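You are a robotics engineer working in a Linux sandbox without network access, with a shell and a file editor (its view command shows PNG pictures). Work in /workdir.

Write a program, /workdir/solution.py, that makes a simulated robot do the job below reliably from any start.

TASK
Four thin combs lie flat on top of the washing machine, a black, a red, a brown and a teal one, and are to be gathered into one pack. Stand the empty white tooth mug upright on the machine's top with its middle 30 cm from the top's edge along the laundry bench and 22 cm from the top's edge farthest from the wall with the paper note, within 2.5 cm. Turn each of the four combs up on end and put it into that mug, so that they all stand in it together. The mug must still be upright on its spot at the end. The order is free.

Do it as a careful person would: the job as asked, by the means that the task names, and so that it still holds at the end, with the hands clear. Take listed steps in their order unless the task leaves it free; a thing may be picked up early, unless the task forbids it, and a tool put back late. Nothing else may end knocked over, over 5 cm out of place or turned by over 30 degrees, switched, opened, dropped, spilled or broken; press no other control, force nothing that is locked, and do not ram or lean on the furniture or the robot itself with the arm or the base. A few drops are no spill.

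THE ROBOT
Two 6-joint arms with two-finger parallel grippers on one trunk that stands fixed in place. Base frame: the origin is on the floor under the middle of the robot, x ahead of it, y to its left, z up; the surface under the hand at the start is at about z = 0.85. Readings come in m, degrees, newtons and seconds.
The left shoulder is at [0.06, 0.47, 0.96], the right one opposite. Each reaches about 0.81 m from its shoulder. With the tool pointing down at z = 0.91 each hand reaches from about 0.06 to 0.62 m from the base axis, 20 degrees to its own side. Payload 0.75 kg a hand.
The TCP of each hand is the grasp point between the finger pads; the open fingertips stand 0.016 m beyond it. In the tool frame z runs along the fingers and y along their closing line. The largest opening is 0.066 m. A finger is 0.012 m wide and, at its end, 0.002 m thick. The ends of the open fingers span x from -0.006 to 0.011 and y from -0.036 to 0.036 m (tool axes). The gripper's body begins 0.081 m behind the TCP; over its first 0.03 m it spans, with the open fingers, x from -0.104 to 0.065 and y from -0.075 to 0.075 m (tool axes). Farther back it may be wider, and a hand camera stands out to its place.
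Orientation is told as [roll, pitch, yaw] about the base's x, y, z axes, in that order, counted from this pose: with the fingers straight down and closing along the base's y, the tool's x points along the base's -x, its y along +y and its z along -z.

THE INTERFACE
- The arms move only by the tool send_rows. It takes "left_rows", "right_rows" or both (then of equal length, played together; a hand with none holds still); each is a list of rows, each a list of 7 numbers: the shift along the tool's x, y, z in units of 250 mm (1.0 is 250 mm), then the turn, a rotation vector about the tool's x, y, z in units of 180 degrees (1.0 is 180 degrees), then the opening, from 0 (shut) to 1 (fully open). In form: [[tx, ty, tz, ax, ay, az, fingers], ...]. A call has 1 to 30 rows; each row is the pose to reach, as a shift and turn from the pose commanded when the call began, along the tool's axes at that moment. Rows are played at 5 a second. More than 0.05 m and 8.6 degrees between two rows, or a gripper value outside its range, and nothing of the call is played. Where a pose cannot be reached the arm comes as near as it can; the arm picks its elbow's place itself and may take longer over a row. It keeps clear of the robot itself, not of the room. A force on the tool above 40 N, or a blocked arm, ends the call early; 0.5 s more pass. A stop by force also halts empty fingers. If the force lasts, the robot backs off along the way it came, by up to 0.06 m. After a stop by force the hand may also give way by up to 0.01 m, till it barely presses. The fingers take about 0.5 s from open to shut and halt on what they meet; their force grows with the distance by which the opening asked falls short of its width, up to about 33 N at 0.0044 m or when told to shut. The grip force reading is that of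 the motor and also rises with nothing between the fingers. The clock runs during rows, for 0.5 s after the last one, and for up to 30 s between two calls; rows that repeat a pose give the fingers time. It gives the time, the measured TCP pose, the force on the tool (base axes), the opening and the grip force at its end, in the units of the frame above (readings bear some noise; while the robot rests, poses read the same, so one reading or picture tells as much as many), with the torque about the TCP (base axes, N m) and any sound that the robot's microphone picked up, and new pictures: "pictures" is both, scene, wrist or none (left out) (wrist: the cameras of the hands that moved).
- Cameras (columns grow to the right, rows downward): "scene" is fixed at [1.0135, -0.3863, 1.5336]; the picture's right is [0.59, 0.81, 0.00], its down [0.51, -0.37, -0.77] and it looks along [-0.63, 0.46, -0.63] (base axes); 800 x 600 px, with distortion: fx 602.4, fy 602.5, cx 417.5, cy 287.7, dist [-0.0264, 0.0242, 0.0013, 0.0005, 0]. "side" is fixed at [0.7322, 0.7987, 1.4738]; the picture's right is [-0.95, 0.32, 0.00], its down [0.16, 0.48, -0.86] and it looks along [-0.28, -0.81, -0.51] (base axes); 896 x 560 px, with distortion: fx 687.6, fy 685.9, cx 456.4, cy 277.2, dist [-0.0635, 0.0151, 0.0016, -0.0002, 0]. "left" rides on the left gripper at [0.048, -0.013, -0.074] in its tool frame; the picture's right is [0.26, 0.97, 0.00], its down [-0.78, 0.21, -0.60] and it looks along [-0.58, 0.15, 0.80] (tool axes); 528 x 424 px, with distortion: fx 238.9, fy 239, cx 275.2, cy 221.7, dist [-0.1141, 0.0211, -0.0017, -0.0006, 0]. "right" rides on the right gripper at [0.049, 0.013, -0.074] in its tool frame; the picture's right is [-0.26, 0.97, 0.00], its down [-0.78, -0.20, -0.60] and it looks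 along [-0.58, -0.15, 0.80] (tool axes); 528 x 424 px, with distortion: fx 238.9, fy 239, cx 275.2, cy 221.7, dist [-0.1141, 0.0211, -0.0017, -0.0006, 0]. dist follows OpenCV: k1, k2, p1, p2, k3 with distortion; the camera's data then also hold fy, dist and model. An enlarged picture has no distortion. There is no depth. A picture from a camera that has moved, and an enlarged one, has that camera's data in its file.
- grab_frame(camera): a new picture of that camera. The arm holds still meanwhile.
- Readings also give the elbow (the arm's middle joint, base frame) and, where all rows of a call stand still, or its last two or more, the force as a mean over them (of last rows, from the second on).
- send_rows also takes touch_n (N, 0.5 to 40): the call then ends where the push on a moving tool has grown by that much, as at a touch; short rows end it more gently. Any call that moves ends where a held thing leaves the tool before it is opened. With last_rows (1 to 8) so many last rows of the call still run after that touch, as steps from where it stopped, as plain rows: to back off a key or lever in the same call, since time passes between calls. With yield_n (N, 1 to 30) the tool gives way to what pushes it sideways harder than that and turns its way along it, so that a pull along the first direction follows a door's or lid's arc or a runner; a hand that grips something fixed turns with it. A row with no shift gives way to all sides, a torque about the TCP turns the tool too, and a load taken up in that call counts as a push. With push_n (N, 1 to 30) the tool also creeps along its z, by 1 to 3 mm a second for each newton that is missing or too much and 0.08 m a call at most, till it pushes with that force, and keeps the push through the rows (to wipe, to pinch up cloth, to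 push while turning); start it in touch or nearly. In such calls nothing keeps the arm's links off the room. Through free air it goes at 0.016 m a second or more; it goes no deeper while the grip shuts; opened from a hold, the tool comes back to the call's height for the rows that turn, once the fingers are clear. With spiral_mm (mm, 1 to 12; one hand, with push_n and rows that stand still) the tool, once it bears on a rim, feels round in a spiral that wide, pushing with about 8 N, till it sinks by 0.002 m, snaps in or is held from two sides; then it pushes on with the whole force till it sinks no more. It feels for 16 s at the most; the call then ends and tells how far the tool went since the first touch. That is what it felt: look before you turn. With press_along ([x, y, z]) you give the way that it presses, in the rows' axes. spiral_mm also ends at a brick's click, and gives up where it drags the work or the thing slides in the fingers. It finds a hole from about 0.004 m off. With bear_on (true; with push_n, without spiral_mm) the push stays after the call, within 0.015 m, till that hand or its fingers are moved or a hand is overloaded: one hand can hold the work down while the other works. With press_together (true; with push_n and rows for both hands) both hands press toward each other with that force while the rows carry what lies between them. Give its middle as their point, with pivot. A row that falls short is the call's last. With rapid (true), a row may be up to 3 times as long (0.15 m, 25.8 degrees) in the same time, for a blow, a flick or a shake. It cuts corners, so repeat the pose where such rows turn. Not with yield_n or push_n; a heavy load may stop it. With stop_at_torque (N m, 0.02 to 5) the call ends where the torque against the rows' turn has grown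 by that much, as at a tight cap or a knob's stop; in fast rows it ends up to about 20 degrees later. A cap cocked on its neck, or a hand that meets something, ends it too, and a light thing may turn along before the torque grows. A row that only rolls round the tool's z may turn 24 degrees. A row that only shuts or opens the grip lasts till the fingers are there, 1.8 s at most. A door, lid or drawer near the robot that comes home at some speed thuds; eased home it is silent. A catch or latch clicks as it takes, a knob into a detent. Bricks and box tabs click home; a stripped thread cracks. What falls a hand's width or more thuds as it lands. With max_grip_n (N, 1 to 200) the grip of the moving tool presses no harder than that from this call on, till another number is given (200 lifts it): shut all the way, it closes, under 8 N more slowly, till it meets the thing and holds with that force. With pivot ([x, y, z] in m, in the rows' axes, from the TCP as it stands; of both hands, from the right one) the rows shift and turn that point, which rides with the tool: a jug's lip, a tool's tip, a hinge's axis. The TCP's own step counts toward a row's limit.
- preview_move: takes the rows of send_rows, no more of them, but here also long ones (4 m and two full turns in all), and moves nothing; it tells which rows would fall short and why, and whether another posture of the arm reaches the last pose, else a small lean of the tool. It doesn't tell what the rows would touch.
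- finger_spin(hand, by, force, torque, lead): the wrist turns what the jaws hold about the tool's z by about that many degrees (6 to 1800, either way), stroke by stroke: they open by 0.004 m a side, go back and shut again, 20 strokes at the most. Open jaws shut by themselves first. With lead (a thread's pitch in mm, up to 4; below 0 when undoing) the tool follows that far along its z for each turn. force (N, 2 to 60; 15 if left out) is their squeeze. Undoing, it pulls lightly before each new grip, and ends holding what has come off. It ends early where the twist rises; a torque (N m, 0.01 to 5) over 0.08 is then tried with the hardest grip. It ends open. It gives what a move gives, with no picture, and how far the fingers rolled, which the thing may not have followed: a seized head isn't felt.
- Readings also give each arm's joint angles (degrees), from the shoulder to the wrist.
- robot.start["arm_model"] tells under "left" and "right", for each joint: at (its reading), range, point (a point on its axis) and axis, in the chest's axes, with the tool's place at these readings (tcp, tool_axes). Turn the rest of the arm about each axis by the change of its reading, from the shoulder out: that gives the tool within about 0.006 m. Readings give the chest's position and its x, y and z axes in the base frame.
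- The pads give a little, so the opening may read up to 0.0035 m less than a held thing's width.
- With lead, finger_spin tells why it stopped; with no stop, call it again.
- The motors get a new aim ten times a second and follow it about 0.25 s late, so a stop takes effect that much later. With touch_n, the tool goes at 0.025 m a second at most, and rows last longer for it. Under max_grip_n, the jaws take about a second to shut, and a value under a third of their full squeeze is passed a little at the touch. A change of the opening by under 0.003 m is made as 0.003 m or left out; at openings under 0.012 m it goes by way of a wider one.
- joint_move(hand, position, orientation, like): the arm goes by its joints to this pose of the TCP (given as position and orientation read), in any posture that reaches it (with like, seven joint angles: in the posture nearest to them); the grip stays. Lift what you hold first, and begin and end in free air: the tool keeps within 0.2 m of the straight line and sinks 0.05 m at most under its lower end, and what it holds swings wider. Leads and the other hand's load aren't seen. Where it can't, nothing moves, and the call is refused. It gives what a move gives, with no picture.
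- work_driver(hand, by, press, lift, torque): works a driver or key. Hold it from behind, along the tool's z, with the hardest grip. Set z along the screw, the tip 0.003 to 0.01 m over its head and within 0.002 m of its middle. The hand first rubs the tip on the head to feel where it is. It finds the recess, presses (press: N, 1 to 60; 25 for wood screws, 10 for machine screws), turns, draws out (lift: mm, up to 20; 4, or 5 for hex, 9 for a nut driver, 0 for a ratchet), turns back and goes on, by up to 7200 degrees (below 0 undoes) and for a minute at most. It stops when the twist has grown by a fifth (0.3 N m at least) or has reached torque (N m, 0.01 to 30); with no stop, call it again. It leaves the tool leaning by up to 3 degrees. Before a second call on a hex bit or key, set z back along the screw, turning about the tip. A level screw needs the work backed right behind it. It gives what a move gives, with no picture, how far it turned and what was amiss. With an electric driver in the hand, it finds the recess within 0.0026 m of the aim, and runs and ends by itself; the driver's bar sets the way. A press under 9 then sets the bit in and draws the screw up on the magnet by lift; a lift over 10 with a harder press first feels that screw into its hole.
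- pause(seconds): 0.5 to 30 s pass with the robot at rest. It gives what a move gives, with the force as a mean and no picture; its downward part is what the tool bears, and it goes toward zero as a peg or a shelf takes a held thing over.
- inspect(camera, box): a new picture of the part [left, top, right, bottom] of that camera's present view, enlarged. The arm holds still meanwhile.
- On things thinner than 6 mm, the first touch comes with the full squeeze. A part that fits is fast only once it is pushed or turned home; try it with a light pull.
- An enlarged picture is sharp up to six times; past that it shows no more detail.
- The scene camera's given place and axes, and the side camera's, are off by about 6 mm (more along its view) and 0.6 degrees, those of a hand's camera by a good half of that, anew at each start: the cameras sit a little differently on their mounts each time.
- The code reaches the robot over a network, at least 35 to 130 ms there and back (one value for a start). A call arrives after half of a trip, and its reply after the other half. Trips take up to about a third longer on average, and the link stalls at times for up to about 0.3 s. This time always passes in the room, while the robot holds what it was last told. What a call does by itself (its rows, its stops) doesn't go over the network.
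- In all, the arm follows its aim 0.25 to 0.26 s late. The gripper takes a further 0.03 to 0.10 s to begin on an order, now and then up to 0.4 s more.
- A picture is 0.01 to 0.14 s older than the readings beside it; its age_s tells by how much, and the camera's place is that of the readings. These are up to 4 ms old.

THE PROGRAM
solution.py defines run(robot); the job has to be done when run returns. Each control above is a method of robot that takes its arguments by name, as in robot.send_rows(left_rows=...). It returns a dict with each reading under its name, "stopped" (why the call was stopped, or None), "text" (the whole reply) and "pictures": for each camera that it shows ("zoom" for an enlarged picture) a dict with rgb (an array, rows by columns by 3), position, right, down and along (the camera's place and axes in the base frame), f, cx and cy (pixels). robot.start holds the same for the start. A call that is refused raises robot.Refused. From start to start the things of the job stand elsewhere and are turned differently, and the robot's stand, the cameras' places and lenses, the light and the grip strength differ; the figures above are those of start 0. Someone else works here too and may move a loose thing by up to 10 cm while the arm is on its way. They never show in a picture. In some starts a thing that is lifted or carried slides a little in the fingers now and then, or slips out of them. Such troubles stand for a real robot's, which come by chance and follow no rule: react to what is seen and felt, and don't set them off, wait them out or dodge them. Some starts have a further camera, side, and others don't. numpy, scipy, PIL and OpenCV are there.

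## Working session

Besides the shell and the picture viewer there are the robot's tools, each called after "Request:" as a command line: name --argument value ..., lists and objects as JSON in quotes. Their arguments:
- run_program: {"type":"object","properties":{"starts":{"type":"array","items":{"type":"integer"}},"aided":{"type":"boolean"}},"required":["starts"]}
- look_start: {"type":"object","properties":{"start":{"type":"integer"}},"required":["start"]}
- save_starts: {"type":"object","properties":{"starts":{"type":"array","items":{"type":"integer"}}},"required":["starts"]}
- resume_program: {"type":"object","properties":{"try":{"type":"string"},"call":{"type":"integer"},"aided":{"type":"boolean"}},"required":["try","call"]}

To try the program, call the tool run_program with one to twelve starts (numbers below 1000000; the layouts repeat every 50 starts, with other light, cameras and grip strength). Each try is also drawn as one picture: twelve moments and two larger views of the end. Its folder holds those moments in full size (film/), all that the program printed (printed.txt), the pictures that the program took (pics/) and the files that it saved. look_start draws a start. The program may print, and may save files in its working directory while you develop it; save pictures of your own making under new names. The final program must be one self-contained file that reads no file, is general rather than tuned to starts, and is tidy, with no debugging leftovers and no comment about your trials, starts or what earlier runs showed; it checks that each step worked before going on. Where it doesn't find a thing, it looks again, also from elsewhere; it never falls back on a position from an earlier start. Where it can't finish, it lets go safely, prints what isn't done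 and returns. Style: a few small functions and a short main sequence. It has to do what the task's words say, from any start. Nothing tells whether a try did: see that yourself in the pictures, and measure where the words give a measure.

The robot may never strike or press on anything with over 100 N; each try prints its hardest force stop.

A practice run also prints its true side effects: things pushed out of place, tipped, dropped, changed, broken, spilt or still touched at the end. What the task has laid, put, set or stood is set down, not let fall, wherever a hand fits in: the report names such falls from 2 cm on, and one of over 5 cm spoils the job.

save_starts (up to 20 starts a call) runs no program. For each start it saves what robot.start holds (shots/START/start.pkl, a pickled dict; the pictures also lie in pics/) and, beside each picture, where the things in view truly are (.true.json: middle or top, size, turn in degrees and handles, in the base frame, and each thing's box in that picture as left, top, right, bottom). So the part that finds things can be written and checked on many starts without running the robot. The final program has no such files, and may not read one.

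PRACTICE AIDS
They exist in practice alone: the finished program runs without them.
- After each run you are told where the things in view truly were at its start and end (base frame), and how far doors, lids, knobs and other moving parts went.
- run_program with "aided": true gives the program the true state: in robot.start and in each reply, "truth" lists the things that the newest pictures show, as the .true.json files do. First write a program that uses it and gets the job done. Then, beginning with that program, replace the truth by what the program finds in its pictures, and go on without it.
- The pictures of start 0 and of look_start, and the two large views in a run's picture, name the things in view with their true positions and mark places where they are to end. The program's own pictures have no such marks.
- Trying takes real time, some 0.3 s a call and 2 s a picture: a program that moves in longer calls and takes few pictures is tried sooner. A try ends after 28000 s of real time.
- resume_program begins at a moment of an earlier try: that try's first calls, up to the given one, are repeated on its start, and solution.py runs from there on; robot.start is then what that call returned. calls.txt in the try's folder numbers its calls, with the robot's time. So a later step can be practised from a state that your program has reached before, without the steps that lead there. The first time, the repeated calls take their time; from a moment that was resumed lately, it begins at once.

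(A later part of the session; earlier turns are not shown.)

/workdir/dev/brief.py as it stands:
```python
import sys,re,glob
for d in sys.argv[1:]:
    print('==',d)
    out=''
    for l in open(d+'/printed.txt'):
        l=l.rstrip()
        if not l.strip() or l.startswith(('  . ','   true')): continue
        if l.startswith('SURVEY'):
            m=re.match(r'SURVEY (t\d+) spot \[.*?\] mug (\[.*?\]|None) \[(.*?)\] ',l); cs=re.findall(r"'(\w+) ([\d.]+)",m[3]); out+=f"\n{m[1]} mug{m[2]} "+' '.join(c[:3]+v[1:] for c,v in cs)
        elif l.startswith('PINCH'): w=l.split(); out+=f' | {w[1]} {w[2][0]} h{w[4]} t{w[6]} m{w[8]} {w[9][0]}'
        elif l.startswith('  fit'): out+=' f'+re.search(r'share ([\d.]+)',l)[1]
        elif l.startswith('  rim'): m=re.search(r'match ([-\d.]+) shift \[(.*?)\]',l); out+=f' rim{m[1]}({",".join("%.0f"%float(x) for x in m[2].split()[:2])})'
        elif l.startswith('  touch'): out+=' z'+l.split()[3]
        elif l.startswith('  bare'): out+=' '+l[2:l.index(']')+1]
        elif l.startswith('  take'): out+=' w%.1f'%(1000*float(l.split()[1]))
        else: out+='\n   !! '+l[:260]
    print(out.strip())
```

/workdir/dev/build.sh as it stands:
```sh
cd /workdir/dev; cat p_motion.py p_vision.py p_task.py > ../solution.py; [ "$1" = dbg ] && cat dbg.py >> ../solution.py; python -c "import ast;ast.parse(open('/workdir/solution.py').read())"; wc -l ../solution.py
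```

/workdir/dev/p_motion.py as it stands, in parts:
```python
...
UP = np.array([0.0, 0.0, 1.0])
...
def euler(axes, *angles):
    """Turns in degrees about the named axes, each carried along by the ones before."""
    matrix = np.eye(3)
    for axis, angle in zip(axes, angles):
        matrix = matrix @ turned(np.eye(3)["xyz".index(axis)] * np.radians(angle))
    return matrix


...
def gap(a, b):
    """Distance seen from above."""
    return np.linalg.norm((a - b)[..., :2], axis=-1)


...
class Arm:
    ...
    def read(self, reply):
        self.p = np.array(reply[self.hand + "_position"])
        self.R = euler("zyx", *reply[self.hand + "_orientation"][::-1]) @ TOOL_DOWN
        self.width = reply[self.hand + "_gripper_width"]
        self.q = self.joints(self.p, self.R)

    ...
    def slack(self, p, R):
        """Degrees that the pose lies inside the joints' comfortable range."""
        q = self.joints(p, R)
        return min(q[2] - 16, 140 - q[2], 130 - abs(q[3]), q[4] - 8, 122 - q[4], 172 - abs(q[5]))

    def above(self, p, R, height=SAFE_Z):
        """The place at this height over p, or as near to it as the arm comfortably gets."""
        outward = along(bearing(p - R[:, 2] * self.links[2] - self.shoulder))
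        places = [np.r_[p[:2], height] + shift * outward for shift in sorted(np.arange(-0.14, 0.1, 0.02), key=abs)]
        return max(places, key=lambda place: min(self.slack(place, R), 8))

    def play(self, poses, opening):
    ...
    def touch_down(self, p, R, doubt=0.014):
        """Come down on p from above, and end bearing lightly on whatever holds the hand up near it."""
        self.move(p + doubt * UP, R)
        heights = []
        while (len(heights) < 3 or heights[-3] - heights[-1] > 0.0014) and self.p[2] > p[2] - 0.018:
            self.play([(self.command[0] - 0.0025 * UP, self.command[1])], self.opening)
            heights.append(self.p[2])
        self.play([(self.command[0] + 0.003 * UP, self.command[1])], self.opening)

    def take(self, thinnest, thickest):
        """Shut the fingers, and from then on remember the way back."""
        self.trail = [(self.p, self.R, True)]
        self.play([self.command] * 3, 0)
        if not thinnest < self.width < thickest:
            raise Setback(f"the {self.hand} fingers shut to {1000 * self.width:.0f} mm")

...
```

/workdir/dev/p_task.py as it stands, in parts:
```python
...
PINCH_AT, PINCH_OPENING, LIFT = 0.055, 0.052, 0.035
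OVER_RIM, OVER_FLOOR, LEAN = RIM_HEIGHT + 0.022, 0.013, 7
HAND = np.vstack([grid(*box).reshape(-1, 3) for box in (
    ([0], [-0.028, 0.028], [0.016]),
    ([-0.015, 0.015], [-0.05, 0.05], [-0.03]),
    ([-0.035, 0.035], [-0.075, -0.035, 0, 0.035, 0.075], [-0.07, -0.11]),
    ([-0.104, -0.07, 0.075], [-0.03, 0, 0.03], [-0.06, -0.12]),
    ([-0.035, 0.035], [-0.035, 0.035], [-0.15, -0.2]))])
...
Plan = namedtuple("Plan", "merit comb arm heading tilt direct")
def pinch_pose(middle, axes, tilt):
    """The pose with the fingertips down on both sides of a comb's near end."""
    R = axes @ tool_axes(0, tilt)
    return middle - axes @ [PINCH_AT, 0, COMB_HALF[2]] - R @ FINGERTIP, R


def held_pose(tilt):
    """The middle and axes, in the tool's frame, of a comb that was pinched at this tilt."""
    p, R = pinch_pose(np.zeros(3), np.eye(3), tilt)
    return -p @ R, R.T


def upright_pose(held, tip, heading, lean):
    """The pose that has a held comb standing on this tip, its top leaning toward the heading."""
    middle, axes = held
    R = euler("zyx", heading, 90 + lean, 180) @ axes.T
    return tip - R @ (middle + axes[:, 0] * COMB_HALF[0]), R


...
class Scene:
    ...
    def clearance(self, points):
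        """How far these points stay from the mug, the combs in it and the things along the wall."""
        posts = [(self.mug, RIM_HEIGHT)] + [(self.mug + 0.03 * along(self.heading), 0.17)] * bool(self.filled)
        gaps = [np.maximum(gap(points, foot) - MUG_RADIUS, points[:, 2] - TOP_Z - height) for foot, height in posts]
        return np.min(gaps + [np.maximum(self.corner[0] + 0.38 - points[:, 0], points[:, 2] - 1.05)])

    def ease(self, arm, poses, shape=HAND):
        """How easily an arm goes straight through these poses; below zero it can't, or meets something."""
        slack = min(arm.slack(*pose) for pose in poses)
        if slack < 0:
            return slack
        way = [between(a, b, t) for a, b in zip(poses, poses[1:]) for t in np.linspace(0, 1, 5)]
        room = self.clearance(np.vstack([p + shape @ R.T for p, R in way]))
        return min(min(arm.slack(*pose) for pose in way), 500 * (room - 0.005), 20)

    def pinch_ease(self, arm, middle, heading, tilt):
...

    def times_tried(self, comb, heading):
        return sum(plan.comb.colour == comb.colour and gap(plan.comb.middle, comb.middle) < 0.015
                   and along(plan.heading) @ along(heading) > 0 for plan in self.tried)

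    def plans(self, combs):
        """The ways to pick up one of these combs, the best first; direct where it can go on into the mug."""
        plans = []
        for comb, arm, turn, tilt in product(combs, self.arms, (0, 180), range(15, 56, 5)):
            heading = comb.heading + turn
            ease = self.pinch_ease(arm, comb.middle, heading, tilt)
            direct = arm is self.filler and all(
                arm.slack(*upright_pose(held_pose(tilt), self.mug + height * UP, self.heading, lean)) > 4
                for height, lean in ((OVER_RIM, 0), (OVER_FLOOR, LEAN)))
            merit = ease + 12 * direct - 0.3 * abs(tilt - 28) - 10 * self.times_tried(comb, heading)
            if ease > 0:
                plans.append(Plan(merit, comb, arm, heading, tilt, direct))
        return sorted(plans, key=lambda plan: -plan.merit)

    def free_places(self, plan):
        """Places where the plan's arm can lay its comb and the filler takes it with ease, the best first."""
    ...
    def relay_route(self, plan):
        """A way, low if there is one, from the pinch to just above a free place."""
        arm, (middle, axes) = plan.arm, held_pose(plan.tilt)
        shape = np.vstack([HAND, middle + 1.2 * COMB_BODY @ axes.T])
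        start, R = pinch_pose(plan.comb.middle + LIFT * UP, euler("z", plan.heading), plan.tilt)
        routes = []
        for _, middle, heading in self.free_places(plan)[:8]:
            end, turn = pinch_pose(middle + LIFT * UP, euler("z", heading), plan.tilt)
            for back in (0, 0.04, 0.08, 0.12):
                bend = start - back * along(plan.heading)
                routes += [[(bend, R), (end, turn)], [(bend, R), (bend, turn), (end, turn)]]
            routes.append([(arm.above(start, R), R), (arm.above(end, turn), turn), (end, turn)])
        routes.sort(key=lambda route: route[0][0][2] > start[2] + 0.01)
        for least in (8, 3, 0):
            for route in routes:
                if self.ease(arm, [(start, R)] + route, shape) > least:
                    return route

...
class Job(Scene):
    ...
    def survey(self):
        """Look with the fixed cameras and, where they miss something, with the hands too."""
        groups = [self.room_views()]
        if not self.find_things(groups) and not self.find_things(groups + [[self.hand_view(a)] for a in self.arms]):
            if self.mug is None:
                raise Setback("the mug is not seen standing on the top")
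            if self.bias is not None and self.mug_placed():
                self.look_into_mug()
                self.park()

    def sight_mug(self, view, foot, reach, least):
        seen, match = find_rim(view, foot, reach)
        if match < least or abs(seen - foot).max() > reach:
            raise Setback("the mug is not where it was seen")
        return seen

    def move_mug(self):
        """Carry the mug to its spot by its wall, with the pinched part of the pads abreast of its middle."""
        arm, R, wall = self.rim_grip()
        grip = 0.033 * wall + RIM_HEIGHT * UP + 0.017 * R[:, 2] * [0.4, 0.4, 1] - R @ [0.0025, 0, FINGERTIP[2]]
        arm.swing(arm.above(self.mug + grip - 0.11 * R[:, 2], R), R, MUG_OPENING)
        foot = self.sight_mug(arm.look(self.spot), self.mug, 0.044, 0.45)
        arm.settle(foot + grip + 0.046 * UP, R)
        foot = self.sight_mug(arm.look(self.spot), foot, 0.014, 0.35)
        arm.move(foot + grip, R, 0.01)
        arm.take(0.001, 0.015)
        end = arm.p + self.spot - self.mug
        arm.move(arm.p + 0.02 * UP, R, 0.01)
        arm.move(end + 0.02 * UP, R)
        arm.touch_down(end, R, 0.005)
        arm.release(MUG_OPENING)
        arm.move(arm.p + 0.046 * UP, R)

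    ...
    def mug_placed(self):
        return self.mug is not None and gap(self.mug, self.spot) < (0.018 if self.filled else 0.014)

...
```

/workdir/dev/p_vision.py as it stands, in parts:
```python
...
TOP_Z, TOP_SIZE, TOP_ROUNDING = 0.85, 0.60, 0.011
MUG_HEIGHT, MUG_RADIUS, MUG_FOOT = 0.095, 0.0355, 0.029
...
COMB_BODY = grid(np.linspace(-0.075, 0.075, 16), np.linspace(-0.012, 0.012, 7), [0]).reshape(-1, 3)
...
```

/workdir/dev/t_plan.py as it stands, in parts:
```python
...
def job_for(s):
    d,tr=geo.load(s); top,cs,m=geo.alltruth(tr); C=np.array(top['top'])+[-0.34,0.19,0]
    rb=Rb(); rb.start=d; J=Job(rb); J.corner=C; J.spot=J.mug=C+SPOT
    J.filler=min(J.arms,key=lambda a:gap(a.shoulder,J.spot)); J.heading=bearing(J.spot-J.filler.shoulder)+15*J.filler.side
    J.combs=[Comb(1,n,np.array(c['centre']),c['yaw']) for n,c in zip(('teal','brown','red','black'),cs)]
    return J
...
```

View /workdir/view/a.png

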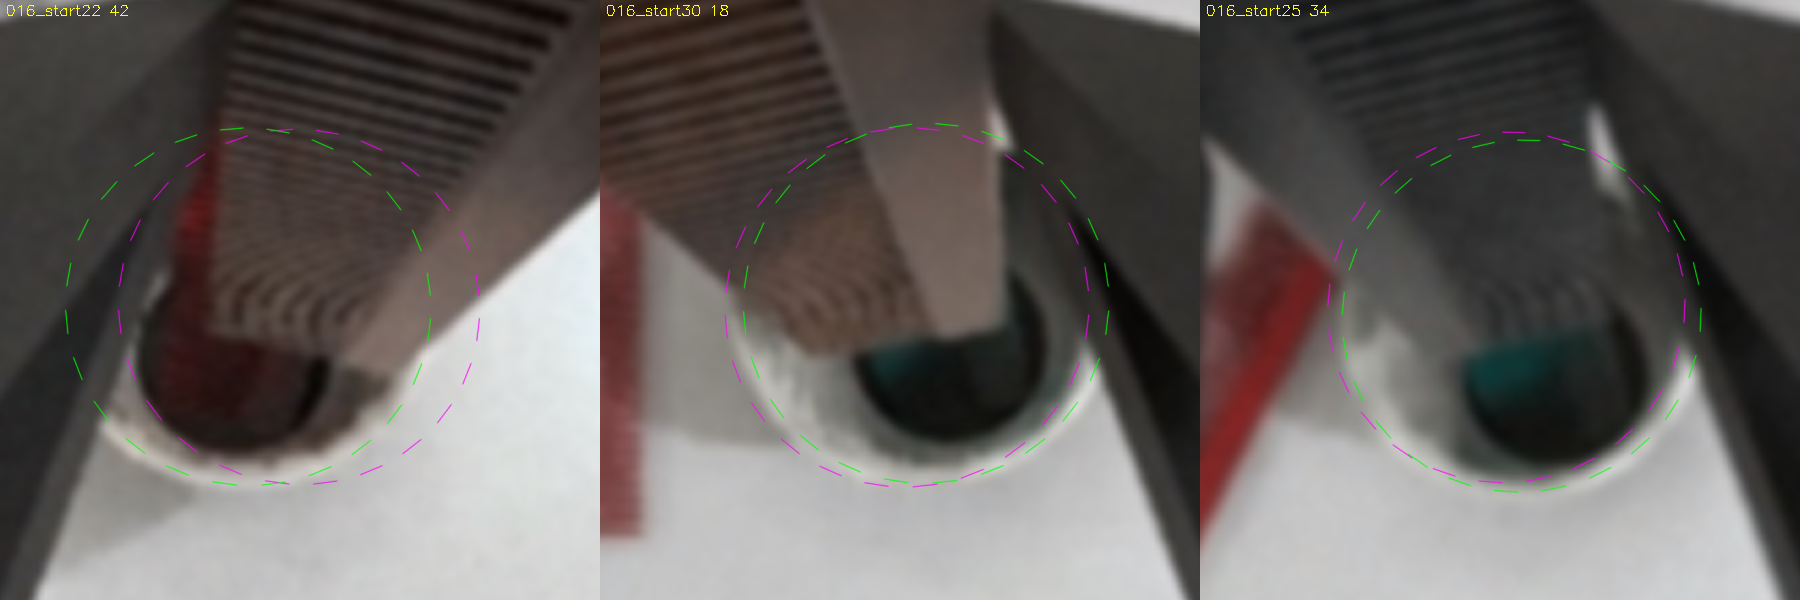

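```bash
cd /workdir/dev && python brief.py ../runs/016_start22 ../runs/016_start24 | cut -c1-250
```

```text
== ../runs/016_start22
t6 mug[-141.   37.] bla.85 tea.98 red.97 bro.97 rim0.96(6,-13) rim0.71(-2,-1) w4.4 z+5.5
t41 mug[14. -5.] red.97 bla.85 tea.98 bro.96 rim0.97(5,-11) rim0.70(-2,-1) w4.8 z+2.8
t74 mug[3. 4.] tea.98 bla.85 bro.96 red.95 rim0.97(2,-14) | black l h3 t30 m31 d f1.00 f1.00 bare [11. 20.] z+2.0 w32.8 f0.88 rim0.57(1,0) rim0.85(-0,0)
t144 mug[4. 4.] tea.98 bro.96 red.95 | red l h261 t30 m31 d f1.00 f1.00 z+1.4 w32.8
   !!   STOPPED time_s: 166.6 | left_position: [0.497, 0.2011, 0.9006] | left_orientation: [-1.5, -28.8, -96.5] | left_ft_force: [-6.2, 2.8, -1.3] | left_ft_torque: [-0.08, -0.16, 0.11] | left_gripper_width: 0.0 | left_finger_force: 25.0 | left_joint
   !! Looking again, as the left arm did not get there: stopped in row 1 (left hand): the held thing left the tool; the commanded pose is now the measured one.
t174 mug[4. 4.] tea.98 bro.96 red.96 | brown l h0 t35 m27 d f1.00 f0.98 z+19.2
   !! Looking again, as the left fingers shut to 0 mm.
t199 mug[4. 4.] tea.98 bro.96 red.96 | red l h261 t30 m21 d f1.00 f1.00 z+1.2 w32.8 f0.92 rim0.66(-0,0) rim0.81(1,1)
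t255 mug[6. 4.] tea.98 bro.96 | teal r h0 t30 m19 r f1.00 f1.00 z+2.9 w32.8
   !!   STOPPED time_s: 276.1 | left_position: [0.1637, 0.2491, 1.1193] | left_orientation: [-0.1, -15.0, -60.3] | left_ft_force: [0.8, 1.6, -0.5] | left_ft_torque: [-0.18, -0.08, 0.0] | left_gripper_width: 0.0658 | left_finger_force: 0.1 | left_join
   !! Looking again, as the right arm did not get there: stopped in row 4 (right hand): the held thing left the tool; the commanded pose is now the measured one.
t283 mug[6. 4.] bro.96 tea.98 | brown l h0 t35 m17 d f1.00 f1.00 z+2.2 w32.8 f0.89 rim0.37(3,10) rim0.78(0,2)
t336 mug[9. 9.] tea.98 | teal r h0 t30 m9 r f1.00 f1.00 z+2.8 w32.8 z+9.2
t380 mug[ 9. 10.] tea.98 | teal l h270 t30 m31 d f1.00 f1.00 z+1.3 w32.8 f0.93 rim0.52(-1,1) rim0.82(-0,2)
t438 mug[ 9. 10.] 
   !! The four combs stand in the mug on its spot.
== ../runs/016_start24
t6 mug[-141.   35.] bla.82 red.96 tea.99 bro.98 rim0.85(2,5) rim0.57(6,-4) w4.5 z+5.2
t41 mug[4. 5.] bla.83 tea.99 red.96 bro.98 rim0.96(4,13) | teal r h0 t30 m31 d f1.00 f1.00 z+4.6 w32.9 f0.92 rim0.58(-2,4) rim0.78(2,-12)
t111 mug[4. 3.] bla.82 red.96 bro.98 | brown r h0 t30 m31 d f1.00 f0.98 z+3.0 w32.9 f0.94 rim0.60(-3,2) rim0.65(4,-10)
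t164 mug[4. 6.] bla.82 red.96 | black l h12 t30 m19 r f0.90 f1.00 z+6.4 w32.9
   !!   STOPPED time_s: 185.7 | left_position: [0.4733, 0.2515, 0.9045] | left_orientation: [0.2, -32.2, 8.2] | left_ft_force: [-4.9, 3.3, -2.1] | left_ft_torque: [-0.18, -0.22, -0.19] | left_gripper_width: 0.0 | left_finger_force: 24.1 | left_joint 
   !! Looking again, as the left arm did not get there: stopped in row 1 (left hand): the held thing left the tool; the commanded pose is now the measured one.
t193 mug[4. 6.] bla.79 red.96 | red l h357 t30 m19 r f1.00 f1.00 z+5.9 w32.9 z-5.9
t242 mug[4. 5.] bla.79 red.96 | red r h87 t30 m31 d f1.00 f0.97 z+3.9 w32.9
   !!   STOPPED time_s: 262.6 | left_position: [0.1676, 0.2525, 1.1157] | left_orientation: [0.9, -14.7, -60.3] | left_ft_force: [-0.7, -1.4, 1.2] | left_ft_torque: [0.02, -0.07, 0.05] | left_gripper_width: 0.0658 | left_finger_force: 0.0 | left_join
   !! Looking again, as the right arm did not get there: stopped in row 1 (right hand): the held thing left the tool; the commanded pose is now the measured one.
t270 mug[4. 6.] bla.79 red.97 | red r h87 t30 m21 d f1.00 f0.94 z+5.2 w32.9 f0.86 rim0.58(-2,4)
   !!   STOPPED time_s: 313.9 | left_position: [0.1676, 0.2528, 1.1155] | left_orientation: [0.8, -14.7, -60.2] | left_ft_force: [0.3, 0.2, -0.3] | left_ft_torque: [0.04, -0.02, 0.03] | left_gripper_width: 0.0658 | left_finger_force: 0.1 | left_joint
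   !! Looking again, as the right arm did not get there: stopped in row 3 (right hand): the force on the tool passed its limit at 40 N (the readings are from after the stop); the commanded pose is now the measured one. rim0.91(2,9)
t355 mug[5. 8.] bla.90 | black l h12 t30 m9 r f0.99 f1.00 z+6.5 w32.9 z-5.6
t400 mug[4. 8.] bla.97 | black r h87 t30 m31 d f1.00 f0.99 z+4.8 w32.9 f0.82 rim0.47(0,1) rim0.75(2,-7)
t455 mug[ 3. 13.] 
   !! The four combs stand in the mug on its spot.
```

```bash
cd /workdir/dev && cp p_task.py p_task.bak && cp p_motion.py p_motion.bak && python - <<'E'
def sub(f, pairs):
    s=open(f).read()
    for a,b in pairs:
        assert s.count(a)==1,(f,a); s=s.replace(a,b)
    open(f,'w').write(s)
sub('p_motion.py',[('''        while (len(heights) < 3 or heights[-3] - heights[-1] > 0.0014) and self.p[2] > p[2] - 0.018:
            self.play([(self.command[0] - 0.0025 * UP, self.command[1])], self.opening)
            heights.append(self.p[2])
''','''        while self.p[2] > p[2] - 0.018:
            self.play([(self.command[0] - 0.0025 * UP, self.command[1])], self.opening)
            heights.append(self.p[2])
            patience = 3 if self.p[2] < p[2] + 0.012 else 5
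            if len(heights) >= patience and heights[-patience] - heights[-1] < 0.0014:
                break
''')])
sub('p_task.py',[
('''def upright_pose(''','''def loaded_hand(tilt):
    """Points on the hand and on the comb in it."""
    middle, axes = held_pose(tilt)
    return np.vstack([HAND, middle + 1.2 * COMB_BODY @ axes.T])


def upright_pose('''),
('''        """How far these points stay from the mug, the combs in it and the things along the wall."""''',
 '''        """How far each of these points stays from the mug, the combs in it and the things along the wall."""'''),
('''        gaps = [np.maximum(gap(points, foot) - MUG_RADIUS, points[:, 2] - TOP_Z - height) for foot, height in posts]
        return np.min(gaps + [np.maximum(self.corner[0] + 0.38 - points[:, 0], points[:, 2] - 1.05)])
''','''        gaps = [np.maximum(gap(points, foot) - MUG_RADIUS, points[..., 2] - TOP_Z - height) for foot, height in posts]
        return np.min(gaps + [np.maximum(self.corner[0] + 0.38 - points[..., 0], points[..., 2] - 1.05)], 0)
'''),
('''        """How easily an arm goes straight through these poses; below zero it can't, or meets something."""
''','''        """How easily an arm goes straight through these poses; below zero it can't, or meets something.

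        A way out of a tight place is fair as long as it gets no tighter."""
'''),
('''        room = self.clearance(np.vstack([p + shape @ R.T for p, R in way]))
        return min(min(arm.slack(*pose) for pose in way), 500 * (room - 0.005), 20)
''','''        rooms = self.clearance(np.array([p + shape @ R.T for p, R in way])).min(1)
        room = max(rooms.min(), 0.02 * (rooms.min() > rooms[0] - 0.002))
        return min(min(arm.slack(*pose) for pose in way), 500 * (room - 0.005), 20)
'''),
('''    def times_tried(''','''    def filling_ease(self, middle, heading, tilt):
        """How easily the filler goes on from this pinch, up past the mug and down into it."""
        arm = self.filler
        p, R = pinch_pose(middle + LIFT * UP, euler("z", heading), tilt)
        if self.ease(arm, [(p, R), (arm.above(p, R), R)], loaded_hand(tilt)) < 6:
            return 0
        return min(arm.slack(*upright_pose(held_pose(tilt), self.mug + height * UP, self.heading, lean)) - 4
                   for height, lean in ((OVER_RIM, 0), (OVER_FLOOR, LEAN)))

    def times_tried('''),
('''            direct = arm is self.filler and all(
                arm.slack(*upright_pose(held_pose(tilt), self.mug + height * UP, self.heading, lean)) > 4
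                for height, lean in ((OVER_RIM, 0), (OVER_FLOOR, LEAN)))
            merit = ease + 12 * direct - 0.3 * abs(tilt - 28) - 10 * self.times_tried(comb, heading)
            if ease > 0:
                plans.append(Plan(merit, comb, arm, heading, tilt, direct))
''','''            if ease > 0:
                filling = self.filling_ease(comb.middle, heading, tilt) if arm is self.filler else 0
                merit = ease + min(6 + 0.25 * filling, 12) * (filling > 0) - 0.3 * abs(tilt - 28)
                plans.append(Plan(merit - 10 * self.times_tried(comb, heading), comb, arm, heading, tilt, filling > 0))
'''),
('''        arm, (middle, axes) = plan.arm, held_pose(plan.tilt)
        shape = np.vstack([HAND, middle + 1.2 * COMB_BODY @ axes.T])
''','''        arm, shape = plan.arm, loaded_hand(plan.tilt)
'''),
('''            if self.bias is not None and self.mug_placed():''','''            if self.tried and self.mug_placed():'''),
('''        if match < least or abs(seen - foot).max() > reach:
''','''        if match < least or abs(seen - foot).max() > reach:
            self.bias = None
'''),
('''        arm.take(0.001, 0.015)
''','''        arm.take(0.001, 0.015)
        self.bias = None
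'''),
])
E
sh build.sh dbg; cat t_plan.py
```

```text
925 ../solution.py
from lib import *
class Rb: pass
def job_for(s):
    d,tr=geo.load(s); top,cs,m=geo.alltruth(tr); C=np.array(top['top'])+[-0.34,0.19,0]
    rb=Rb(); rb.start=d; J=Job(rb); J.corner=C; J.spot=J.mug=C+SPOT
    J.filler=min(J.arms,key=lambda a:gap(a.shoulder,J.spot)); J.heading=bearing(J.spot-J.filler.shoulder)+15*J.filler.side
    J.combs=[Comb(1,n,np.array(c['centre']),c['yaw']) for n,c in zip(('teal','brown','red','black'),cs)]
    return J
def shove(J,c,rng):
    for k in range(100):
        n=c._replace(middle=c.middle+rng.uniform(0.04,0.10)*along(rng.uniform(0,360))); b=body(n)
        oth=np.vstack([body(o) for o in J.combs if o is not c]+[J.corner+[0.2+x,-0.54,0] for x in np.linspace(-.07,.07,8)])
        if gap(b[:,None],oth).min()>0.015 and gap(b,J.mug).min()>0.045 and b[:,0].min()>J.corner[0]+0.01 and b[:,0].max()<J.corner[0]+0.36 and J.corner[1]-0.59<b[:,1].min() and b[:,1].max()<J.corner[1]-0.01: return n
    return c
def play(J,rng=None,seen=None):
    out=''; victim=rng and COLOURS[rng.integers(4)]
    for it in range(12):
        if not J.combs: return True,out
        for p in J.plans(J.combs)[:12]:
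            if p.comb.colour==victim:
                n=shove(J,p.comb,rng); J.combs=[n if x is p.comb else x for x in J.combs]; victim=None; out+=f' *{n.colour}{(n.middle-J.spot)[:2].round(2)}{n.heading}'; break
            if p.direct:
                if seen is not None: seen.append((J.filled,p,None))
                J.combs=[c for c in J.combs if c is not p.comb]; J.filled+=1; out+=f' {p.comb.colour}{p.tilt}({p.merit:.0f})'; break
            r=J.relay_route(p)
            if r:
                if seen is not None: seen.append((J.filled,p,r))
                e,R=r[-1]; m,ax=held_pose(p.tilt); c=Comb(1,p.comb.colour,np.r_[(e+R@m)[:2],0.852],bearing(R@ax[:,0]))
                J.combs=[c if x is p.comb else x for x in J.combs]; out+=f' {p.arm.hand[0]}{"^" if r[0][0][2]>1 else ">"}{p.comb.colour}{p.tilt}({p.merit:.0f})[{(c.middle-J.spot)[0]:.2f},{(c.middle-J.spot)[1]:.2f},{c.heading:.0f}]'; break
        else: return False,out+' STUCK '+str([(c.colour,len(J.plans([c]))) for c in J.combs])
    return False,out
if __name__=='__main__':
    seed=int(sys.argv[1]); T=[]; low=[]
    for s in range(50):
        t=time.time(); J=job_for(s); ok,out=play(J,np.random.default_rng(seed*50+s) if seed else None); T.append(time.time()-t)
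        if not ok or '^' in out: print(s,J.filler.hand[0],out,flush=True)
    print('time',np.percentile(T,[50,100]))
```

```bash
cd /workdir/dev && nproc && head -20 lib.py && cat > t_plan2.py <<'E'
from t_plan import *
from multiprocessing import Pool
def one(a):
    seed,s=a; t=time.time(); J=job_for(s); rng=np.random.default_rng(seed*50+s) if seed else None
    if seed: J.mug=J.spot+np.r_[rng.uniform(-0.01,0.01,2),0]
    seen=[]; ok,out=play(J,rng,seen)
    sweep=[]
    for filled,p,r in seen:
        if r is None:
            J.filled=filled; q,R=pinch_pose(p.comb.middle+LIFT*UP,euler('z',p.heading),p.tilt); m,ax=held_pose(p.tilt); sh=m+COMB_BODY*[1.1,1.4,1]@ax.T
            top=p.arm.above(q,R); rooms=[np.min(J.clearance(q+t*(top-q)+sh@R.T)) for t in np.linspace(0,1,12)]
            sl=min(p.arm.slack(*upright_pose(held_pose(p.tilt),J.mug+h*UP,J.heading,l)) for h,l in ((OVER_RIM,0),(OVER_FLOOR,LEAN)))
            sweep.append((min(rooms),rooms[0],sl,p.tilt))
    return seed,s,ok,out,sum(r is not None for _,_,r in seen),sweep,time.time()-t
if __name__=='__main__':
    cv2.setNumThreads(1)
    R=Pool(4).map(one,[(seed,s) for seed in range(int(sys.argv[1])) for s in range(50)],5)
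    for seed,s,ok,out,n,sw,t in R:
        if not ok or n>3: print(seed,s,out)
    sw=np.array([x for r in R for x in r[5]])
    print('ok',sum(r[2] for r in R),'of',len(R),'relays',np.bincount([r[4] for r in R]),'high',sum('^' in r[3] for r in R),'time',np.percentile([r[6] for r in R],[50,100]).round(1))
    print('rooms mm',np.round(1000*np.percentile(sw[:,0],[0,1,2,5,10])),'tighter<12mm',((sw[:,0]<0.012)&(sw[:,0]<sw[:,1]-0.003)).sum(),'slack',np.percentile(sw[:,2],[0,1,5,10,50]).round(),'tilts',np.unique(sw[:,3],return_counts=True))
E
export OMP_NUM_THREADS=1 OPENBLAS_NUM_THREADS=1
time python t_plan2.py 3
mkdir -p /tmp/new && cp p_task.py /tmp/new/ && cp p_task.bak p_task.py && sh build.sh dbg && echo OLD && python t_plan2.py 3; cp /tmp/new/p_task.py . && sh build.sh dbg
```

```text
2
import sys,os
sys.path.insert(0,'/workdir/dev')
from scipy.ndimage import maximum_filter1d
for f in ('p_motion','p_vision','p_task'):
    if os.path.exists(f'/workdir/dev/{f}.py'): exec(compile(open(f'/workdir/dev/{f}.py').read(),f,'exec'))
import geo,pickle,time
from mont import mont
np.set_printoptions(precision=3,suppress=True,linewidth=170)
def camoff(p,things):
    "offset (true - nominal on the plane) from the combs' boxes"
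    e=[]
    for t in things:
        if t['name']=='comb' and 'box' in t:
            uv=geo.project(p,geo.corners(t)); b=np.r_[uv.min(0),uv.max(0)]; B=np.array(t['box'],float); dd=B-b
            if abs(dd[2]-dd[0])<4 and abs(dd[3]-dd[1])<4:
                q=geo.onplane(p,[(B[:2]+B[2:])/2-0.5,(b[:2]+b[2:])/2],0.852); e.append(q[0]-q[1])
    return np.median(e,0) if e else np.full(3,np.nan)
def aligned(s):
    d,tr=geo.load(s); top,cs,m=geo.alltruth(tr); C=np.array(top['top'])+[-0.34,0.19,0]; V={}
    for cam in('scene','side'):
ok 150 of 150 relays [  4  32 114] high 9 time [ 9.1 11.6]
rooms mm [ 6. 14. 16. 28. 44.] tighter<12mm 0 slack [ 5. 10. 13. 17. 23.] tilts (array([15., 20., 25., 30., 35., 40., 45., 50., 55.]), array([  9,   9,  86, 402,  71,   8,   7,   5,   3]))
908 ../solution.py
OLD
Still running in the background as job /tmp/bash_jobs.1000/748f31b97f76 (pid 6688).
real	5m26.222s
user	10m39.782s
sys	0m0.754s
```

```bash
tail -8 /tmp/bash_jobs.1000/748f31b97f76/stdout; cd /workdir/dev; grep -c filling_ease p_task.py ../solution.py
```

```text
ok 150 of 150 relays [  4  32 114] high 9 time [ 9.1 11.6]
rooms mm [ 6. 14. 16. 28. 44.] tighter<12mm 0 slack [ 5. 10. 13. 17. 23.] tilts (array([15., 20., 25., 30., 35., 40., 45., 50., 55.]), array([  9,   9,  86, 402,  71,   8,   7,   5,   3]))
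908 ../solution.py
OLD
1 4  red25(31) black25(31) r>teal30(19)[-0.17,-0.03,90] teal30(31) *brown[ 0.02 -0.06]0.0 STUCK [('brown', 4)]
ok 149 of 150 relays [ 7 46 97] high 5 time [ 8.  23.6]
rooms mm [-18.  -7.   3.  16.  35.] tighter<12mm 19 slack [ 5.  7. 12. 13. 21.] tilts (array([15., 20., 25., 30., 35., 40., 45., 50., 55.]), array([ 11,  14,  45, 461,  24,  13,  14,  13,   4]))
925 ../solution.py
p_task.py:2
../solution.py:2
```

Request:
run_program --starts '[33,34,35,36,37,38,39]'

```text
start 33: the program ran to its end; ended at 355 s after 212 calls; force stops 0; side effects: none; picture: runs/017_start33/film.png
truly, at the start (base frame, m): tooth mug middle [0.45, 0.03, 0.899], turned 126.0 degrees; washing machine top top [0.7, 0.16, 0.85], turned -90.0 degrees; comb middle [0.579, -0.152, 0.852], turned -169.0 degrees; comb middle [0.467, -0.065, 0.852], turned 173.0 degrees; comb middle [0.491, 0.148, 0.852], turned -8.0 degrees; comb middle [0.471, 0.282, 0.852], turned 58.0 degrees; wristwatch middle [0.533, -0.219, 0.855], turned 170.0 degrees
truly, at the end (base frame, m): tooth mug middle [0.589, 0.045, 0.899], turned 124.0 degrees; washing machine top top [0.7, 0.16, 0.85], turned -90.0 degrees; comb middle [0.593, 0.033, 0.935], turned 137.0 degrees; comb middle [0.6, 0.039, 0.934], turned -24.0 degrees; comb middle [0.608, 0.035, 0.934], turned 156.0 degrees; comb middle [0.604, 0.037, 0.934], turned 156.0 degrees; wristwatch middle [0.533, -0.219, 0.855], turned 170.0 degrees

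start 34: the program ran to its end; ended at 365 s after 243 calls; force stops 0; side effects: none; picture: runs/017_start34/film.png
truly, at the start (base frame, m): tooth mug middle [0.417, 0.0, 0.899], turned -101.0 degrees; washing machine top top [0.7, 0.11, 0.85], turned -90.0 degrees; comb middle [0.447, -0.17, 0.852], turned 0.0 degrees; comb middle [0.447, -0.1, 0.852], turned 0.0 degrees; comb middle [0.48, 0.131, 0.852], turned 150.0 degrees; comb middle [0.484, 0.25, 0.852], turned -155.0 degrees; wristwatch middle [0.48, -0.237, 0.855], turned 170.0 degrees; washing machine soap drawer middle [0.477, -0.158, 0.742], slid to 0.0 (shut 0.0, open 0.2)
truly, at the end (base frame, m): tooth mug middle [0.581, 0.0, 0.899], turned -78.0 degrees; washing machine top top [0.7, 0.11, 0.85], turned -90.0 degrees; comb middle [0.596, 0.007, 0.934], turned -154.0 degrees; comb middle [0.601, 0.008, 0.934], turned -154.0 degrees; comb middle [0.589, 0.001, 0.934], turned -159.0 degrees; comb middle [0.592, 0.005, 0.934], turned -154.0 degrees; wristwatch middle [0.48, -0.237, 0.855], turned 170.0 degrees
truly, parts that move: washing machine soap drawer slides from 0 (shut) to 200 (open) mm: 0 at the start, 0 to 0 on the way, 0 at the end; washing machine program dial turns from 0 (shut) to 315 (open) degrees: -0 at the start, -0 to -0 on the way, -0 at the end

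start 35: the program ran to its end; ended at 362 s after 229 calls; force stops 1, the hardest at 40 N; side effects: none; picture: runs/017_start35/film.png
truly, at the start (base frame, m): tooth mug middle [0.446, 0.061, 0.899], turned 30.0 degrees; washing machine top top [0.7, 0.16, 0.85], turned -90.0 degrees; comb middle [0.504, -0.118, 0.852], turned -6.0 degrees; comb middle [0.532, -0.05, 0.852], turned 0.0 degrees; comb middle [0.518, 0.205, 0.852], turned 160.0 degrees; comb middle [0.538, 0.309, 0.852], turned -10.0 degrees; wristwatch middle [0.565, -0.187, 0.855], turned 170.0 degrees; washing machine soap drawer middle [0.477, -0.108, 0.742], slid to 0.0 (shut 0.0, open 0.2)
truly, at the end (base frame, m): tooth mug middle [0.584, 0.038, 0.899], turned 14.0 degrees; washing machine top top [0.7, 0.16, 0.85], turned -90.0 degrees; comb middle [0.595, 0.032, 0.934], turned -23.0 degrees; comb middle [0.591, 0.034, 0.934], turned -23.0 degrees; comb middle [0.604, 0.029, 0.934], turned -23.0 degrees; comb middle [0.6, 0.031, 0.934], turned 157.0 degrees
truly, parts that move: washing machine soap drawer slides from 0 (shut) to 200 (open) mm: 0 at the start, 0 to 0 on the way, 0 at the end

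start 36: the program ran to its end; ended at 1327 s after 832 calls; force stops 0; side effects: none; picture: runs/017_start36/film.png
truly, at the start (base frame, m): tooth mug middle [0.39, 0.008, 0.899], turned -90.0 degrees; washing machine top top [0.65, 0.16, 0.85], turned -90.0 degrees; comb middle [0.45, -0.162, 0.852], turned 0.0 degrees; comb middle [0.522, -0.053, 0.852], turned -19.0 degrees; comb middle [0.45, 0.158, 0.852], turned 0.0 degrees; comb middle [0.431, 0.231, 0.852], turned -173.0 degrees; wristwatch middle [0.483, -0.229, 0.855], turned 170.0 degrees
truly, at the end (base frame, m): tooth mug middle [0.53, 0.043, 0.899], turned -99.0 degrees; washing machine top top [0.65, 0.16, 0.85], turned -90.0 degrees; comb middle [0.54, 0.038, 0.933], turned -27.0 degrees; comb middle [0.522, -0.064, 0.852], turned -12.0 degrees; comb middle [0.548, 0.034, 0.933], turned 153.0 degrees; comb middle [0.544, 0.036, 0.933], turned -27.0 degrees; wristwatch middle [0.483, -0.229, 0.855], turned 170.0 degrees

start 37: the program ran to its end; ended at 326 s after 207 calls; force stops 0; side effects: none; picture: runs/017_start37/film.png
truly, at the start (base frame, m): tooth mug middle [0.381, 0.066, 0.899], turned -135.0 degrees; washing machine top top [0.65, 0.16, 0.85], turned -90.0 degrees; comb middle [0.404, -0.12, 0.852], turned 0.0 degrees; comb middle [0.435, -0.036, 0.852], turned -4.0 degrees; comb middle [0.404, 0.2, 0.852], turned 0.0 degrees; comb middle [0.473, 0.284, 0.852], turned -161.0 degrees; wristwatch middle [0.437, -0.187, 0.855], turned 170.0 degrees
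truly, at the end (base frame, m): tooth mug middle [0.534, 0.039, 0.899], turned -138.0 degrees; washing machine top top [0.65, 0.16, 0.85], turned -90.0 degrees; comb middle [0.542, 0.037, 0.934], turned -24.0 degrees; comb middle [0.546, 0.034, 0.934], turned 154.0 degrees; comb middle [0.55, 0.033, 0.934], turned 154.0 degrees; comb middle [0.554, 0.031, 0.934], turned -26.0 degrees; wristwatch middle [0.437, -0.187, 0.855], turned 170.0 degrees
truly, parts that move: washing machine soap drawer slides from 0 (shut) to 200 (open) mm: 0 at the start, 0 to 0 on the way, 0 at the end

start 38: the program ran to its end; ended at 329 s after 209 calls; force stops 0; side effects: none; picture: runs/017_start38/film.png
truly, at the start (base frame, m): tooth mug middle [0.391, 0.0, 0.899], turned -90.0 degrees; washing machine top top [0.7, 0.11, 0.85], turned -90.0 degrees; comb middle [0.47, -0.165, 0.852], turned -7.0 degrees; comb middle [0.451, -0.1, 0.852], turned 0.0 degrees; comb middle [0.472, 0.108, 0.852], turned 24.0 degrees; comb middle [0.565, 0.207, 0.852], turned 176.0 degrees; wristwatch middle [0.484, -0.237, 0.855], turned 170.0 degrees
truly, at the end (base frame, m): tooth mug middle [0.586, -0.004, 0.899], turned -84.0 degrees; washing machine top top [0.7, 0.11, 0.85], turned -90.0 degrees; comb middle [0.601, 0.004, 0.934], turned -153.0 degrees; comb middle [0.605, 0.007, 0.934], turned -153.0 degrees; comb middle [0.597, 0.002, 0.934], turned -153.0 degrees; comb middle [0.593, 0.0, 0.936], turned -152.0 degrees; wristwatch middle [0.484, -0.237, 0.855], turned 170.0 degrees
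truly, parts that move: washing machine soap drawer slides from 0 (shut) to 200 (open) mm: 0 at the start, 0 to 0 on the way, 0 at the end

start 39: the program ran to its end; ended at 373 s after 239 calls; force stops 0; side effects: none; picture: runs/017_start39/film.png
truly, at the start (base frame, m): tooth mug middle [0.388, 0.009, 0.899], turned 179.0 degrees; washing machine top top [0.7, 0.16, 0.85], turned -90.0 degrees; comb middle [0.507, -0.16, 0.852], turned -176.0 degrees; comb middle [0.496, -0.082, 0.852], turned -180.0 degrees; comb middle [0.488, 0.138, 0.852], turned 169.0 degrees; comb middle [0.518, 0.3, 0.852], turned -4.0 degrees; wristwatch middle [0.533, -0.22, 0.855], turned 170.0 degrees
truly, at the end (base frame, m): tooth mug middle [0.589, 0.05, 0.899], turned 170.0 degrees; washing machine top top [0.7, 0.16, 0.85], turned -90.0 degrees; comb middle [0.595, 0.046, 0.934], turned 154.0 degrees; comb middle [0.599, 0.043, 0.934], turned 154.0 degrees; comb middle [0.608, 0.04, 0.934], turned -26.0 degrees; comb middle [0.603, 0.042, 0.934], turned 154.0 degrees; wristwatch middle [0.533, -0.22, 0.855], turned 170.0 degrees
```

```bash
cd /workdir/dev && python brief.py ../runs/017_start36 ../runs/017_start35 | cut -c1-230; grep -n "STOPPED" -B10 -A4 ../runs/017_start35/printed.txt | cut -c1-200
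```

```text
== ../runs/017_start36
t6 mug[-141.  -37.] red.97 bla.95 tea.99 bro.97 rim1.03(-8,-6) rim0.20(-5,13)
   !! Looking again, as the mug is not where it was seen.
t26 mug[-92.  22.] bro.97 red.77 bla.94 tea.99 rim0.95(-4,-6) rim0.74(-3,-2) w6.9 z+10.2
t58 mug[20. -2.] bro.97 red.94 bla.95 tea.99 rim1.03(-8,1) rim0.71(-1,-2) w4.4 z+0.4
t94 mug[-4. -1.] bro.97 red.96 bla.94 tea.99 rim1.04(-12,-6) | red l h0 t30 m30 d f1.00 f1.00 z-1.8 w32.8 f0.91 rim0.45(2,-1) rim0.80(-3,3)
t163 mug[-2. -3.] bla.94 tea.99 bro.97 | black l h6 t30 m30 d f1.00 f1.00 z-1.9 w32.8 f0.88 rim0.49(-0,2) rim0.74(-2,-0)
t217 mug[-1. -4.] tea.99 bro.97 | teal r h0 t30 m19 r f1.00 f1.00 z+2.8 w33.0 z+3.8
t262 mug[-1. -4.] tea.99 bro.97 | teal l h270 t30 m30 d f1.00 f0.93 z-2.4 w32.8 f0.91 rim0.41(0,2) rim0.72(-2,0)
   !! Looking again, as the teal comb is not seen in the mug. rim0.84(-12,-3)
t350 mug[ 0. -4.] bro.97 | brown l h342 t45 m16 d f1.00 f0.98 z-1.4 w32.8 f0.84 rim0.24(4,3)
   !! Looking again, as the mug is not where it was seen. z-0.3
t418 mug[-1. -3.] bro.97 rim0.86(-11,-4) | brown l h339 t45 m1 d f1.00 f0.98 z-0.9 w32.8 f0.83 rim0.23(6,0)
   !! Looking again, as the mug is not where it was seen. z+0.0
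t509 mug[ 0. -4.] bro.97 rim0.84(-12,-4) | brown l h339 t45 m-9 d f0.98 f0.98 z-1.4 w32.8 f0.84 rim0.20(4,4)
   !! Looking again, as the mug is not where it was seen. z+0.0
t594 mug[ 0. -4.] bro.97 rim0.80(-12,-4) | brown l h342 t50 m-17 d f1.00 f1.00 z-1.0 w32.8 f0.87 rim0.20(7,7)
   !! Looking again, as the mug is not where it was seen. z+0.1
t678 mug[ 0. -4.] bro.98 rim0.84(-12,-4) | brown l h342 t50 m-27 d f1.00 f0.97 z-0.5 w32.8 f0.68 f0.68 f0.68 f0.68
   !! Looking again, as the comb is not seen clearly in the fingers. z+0.5
t768 mug[ 0. -4.] bro.98 | brown l h342 t45 m-29 d f1.00 f0.97 z-1.3 w32.8 f0.77 rim0.22(4,1)
   !! Looking again, as the mug is not where it was seen. z-0.1
t838 mug[-1. -3.] bro.98 rim0.82(-11,-4) | brown l h342 t45 m-31 d f1.00 f0.93 z-1.6 w32.8 f0.79 rim0.20(5,2)
   !! Looking again, as the mug is not where it was seen. z-0.1
t925 mug[ 0. -4.] bro.98 rim0.82(-12,-4) | brown l h342 t45 m-32 d f1.00 f0.95 z-1.3 w32.8 f0.71 f0.66 f0.69 f0.69
   !! Looking again, as the comb is not seen clearly in the fingers. z+0.1
t1017 mug[ 0. -4.] bro.97 | brown l h342 t45 m-23 d f1.00 f0.98 z-1.2 w32.8 f0.83 rim0.27(4,4)
   !! Looking again, as the mug is not where it was seen. z-0.1
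t1086 mug[-1. -3.] bro.97 rim0.81(-11,-4) | brown l h342 t45 m-34 d f1.00 f0.98 z-1.9 w32.8
   !!   STOPPED time_s: 1127.9 | left_position: [0.4701, -0.0438, 1.0061] | left_orientation: [0.9, -47.1, -21.8] | left_ft_force: [4.0, -8.3, 3.2] | left_ft_torque: [0.18, 0.19, 0.14] | left_gripper_width: 0.0 | left_finger_force
   !! Looking again, as the left arm did not get there: stopped in row 5 (left hand): the held thing left the tool; the commanded pose is now the measured one.
t1134 mug[ 0. -3.] bro.97 | brown l h348 t45 m-40 d f1.00 f0.98 z-1.5 w32.8 f0.75 f0.79 rim0.22(5,1)
   !! Looking again, as the mug is not where it was seen. z+0.0
t1211 mug[ 0. -4.] bro.97 rim0.84(-12,-4) | brown l h348 t45 m-51 d f1.00 f0.95 z-1.4 w32.8
   !!   STOPPED time_s: 1249.2 | left_position: [0.4591, -0.0607, 0.913] | left_orientation: [0.0, -47.9, -12.4] | left_ft_force: [3.5, -9.2, 1.5] | left_ft_torque: [0.05, 0.14, 0.18] | left_gripper_width: 0.0 | left_finger_force:
   !! Looking again, as the left arm did not get there: stopped in row 4 (left hand): the held thing left the tool; the commanded pose is now the measured one.
t1257 mug[ 0. -4.] bro.97 | brown l h348 t45 m-49 d f1.00 f0.97 z-1.9 w32.8 f0.80 rim0.19(6,4)
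   !! Looking again, as the mug is not where it was seen. z+0.5
t1327 mug[ 0. -4.] bro.97
   !! Not done: the brown comb is not in the mug
== ../runs/017_start35
t6 mug[-133.   13.] bro.96 bla.93 red.97 tea.99 rim0.85(-6,-2) rim0.63(-2,1) w6.1 z+1.9
   !!   STOPPED time_s: 35.6 | left_position: [0.545, 0.0274, 1.0298] | left_orientation: [0.7, 34.7, 120.2] | left_ft_force: [-26.8, 21.1, -9.7] | left_ft_torque: [-0.31, -0.29, 0.01] | left_gripper_width: 0.0337 | left_finger_fo
   !! Looking again, as the left arm did not get there: stopped in row 4 (left hand): the force on the tool passed its limit at 40 N (the readings are from after the stop); the commanded pose is now the measured one.
t46 mug[ 3. -9.] red.92 bla.93 tea.99 bro.96 rim0.99(-11,-6) | red l h339 t25 m29 d f1.00 f1.00 z+7.7 w33.0 f0.93 rim0.73(-2,-0) rim0.82(-4,2)
t114 mug[ 4. -8.] tea.99 bla.93 bro.96 | black l h351 t25 m29 d f1.00 bare [14. 20.] f1.00 bare [14. 20.] z+7.1 w32.8 f0.92 rim0.69(-2,-2) rim0.83(-2,2)
t169 mug[ 5. -9.] tea.99 bro.96 | teal r h354 t30 m19 r f1.00 f1.00 z+7.9 w32.8 z+5.4
t212 mug[ 4. -9.] bro.96 tea.98 | teal l h270 t30 m30 d f1.00 f1.00 z+6.8 w32.8 f0.93 rim0.66(-1,-2) rim0.71(-2,6)
t265 mug[  5. -10.] bro.96 | brown r h0 t30 m17 r f1.00 f0.98 z+7.4 w32.9 z+5.5
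t309 mug[  5. -10.] bro.97 | brown l h270 t30 m30 d f1.00 f1.00 z+6.4 w33.0 f0.93 rim0.50(-0,0) rim0.64(-3,4)
t362 mug[  5. -10.] 
   !! The four combs stand in the mug on its spot.
6-  . settle<move_mug l t19 [0.417 0.041 0.992] e [ 0.3  0.6 -0.1] [ 0.2  0.5 -0. ] F [-11.7, 13.7, -2.0] w 0.034 sl 10
7-  rim sight_mug<move_mug match 0.63 shift [-2.  1.  0.] pic 3
8-  . move_mug l t21 [0.415 0.041 0.947] e [ 0.6 -0.3  0.9] [ 0.   0.1 -0.2] F [3.1, -1.9, 6.8] w 0.034 sl 12
9-  take 0.0061 25.6
10-  . move_mug l t23 [0.414 0.042 0.964] e [-0.7  1.  -2.4] [0.5 0.4 0.1] F [-0.1, 0.7, -10.3] w 0.0055 sl 11
11-  . move_mug l t26 [0.546 0.028 0.966] e [-1.4  0.2 -0.9] [0.3 0.2 0.1] F [-24.8, 18.8, -5.9] w 0.0048 sl 18
12-  . touch_down<move_mug l t27 [0.549 0.028 0.952] e [ 0.8  0.  -0.1] [ 0. -0. -0.] F [4.7, -4.2, 6.1] w 0.0048 sl 19
13-  touch move_mug at +1.9 side [ 2.1 -1.6] z [4.9, 2.4, 2.3, 2.1, 1.9] Fz [11.8, 14.2, 4.6]
14-  . move_mug l t33 [0.549 0.027 0.993] e [0.2 0.  1.2] [-0.1  0.3  0.2] F [-25.9, 21.2, -8.1] w 0.0337 sl 14
15-  . park<park l t34 [0.549 0.026 1.023] e [ 0.  -1.1 -0.2] [-0.1  0.1 -0. ] F [-26.8, 20.8, -9.7] w 0.0337 sl 3
16:  STOPPED time_s: 35.6 | left_position: [0.545, 0.0274, 1.0298] | left_orientation: [0.7, 34.7, 120.2] | left_ft_force: [-26.8, 21.1, -9.7] | left_ft_torque: [-0.31, -0.29, 0.01] | left_gripper_wid
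17-Looking again, as the left arm did not get there: stopped in row 4 (left hand): the force on the tool passed its limit at 40 N (the readings are from after the stop); the commanded pose is now the 
18-  . park<park l t37 [0.543 0.029 1.053] e [-2.1  1.3 -7.2] [0.1 0.4 0.2] F [3.0, -2.6, -5.6] w 0.0337 sl -14
19-  . park<park l t38 [0.513 0.052 1.074] e [ 1.2 -1.8  3.7] [-0.8 -0.8  0. ] F [26.1, -21.1, 10.2] w 0.0337 sl 14
20-  . swing<park<park l t46 [0.17  0.249 1.116] e [-0.5 -1.2 -4.4] [-0.1 -0.6  0.2] F [6.9, -10.1, 7.5] w 0.0657 sl 35
```

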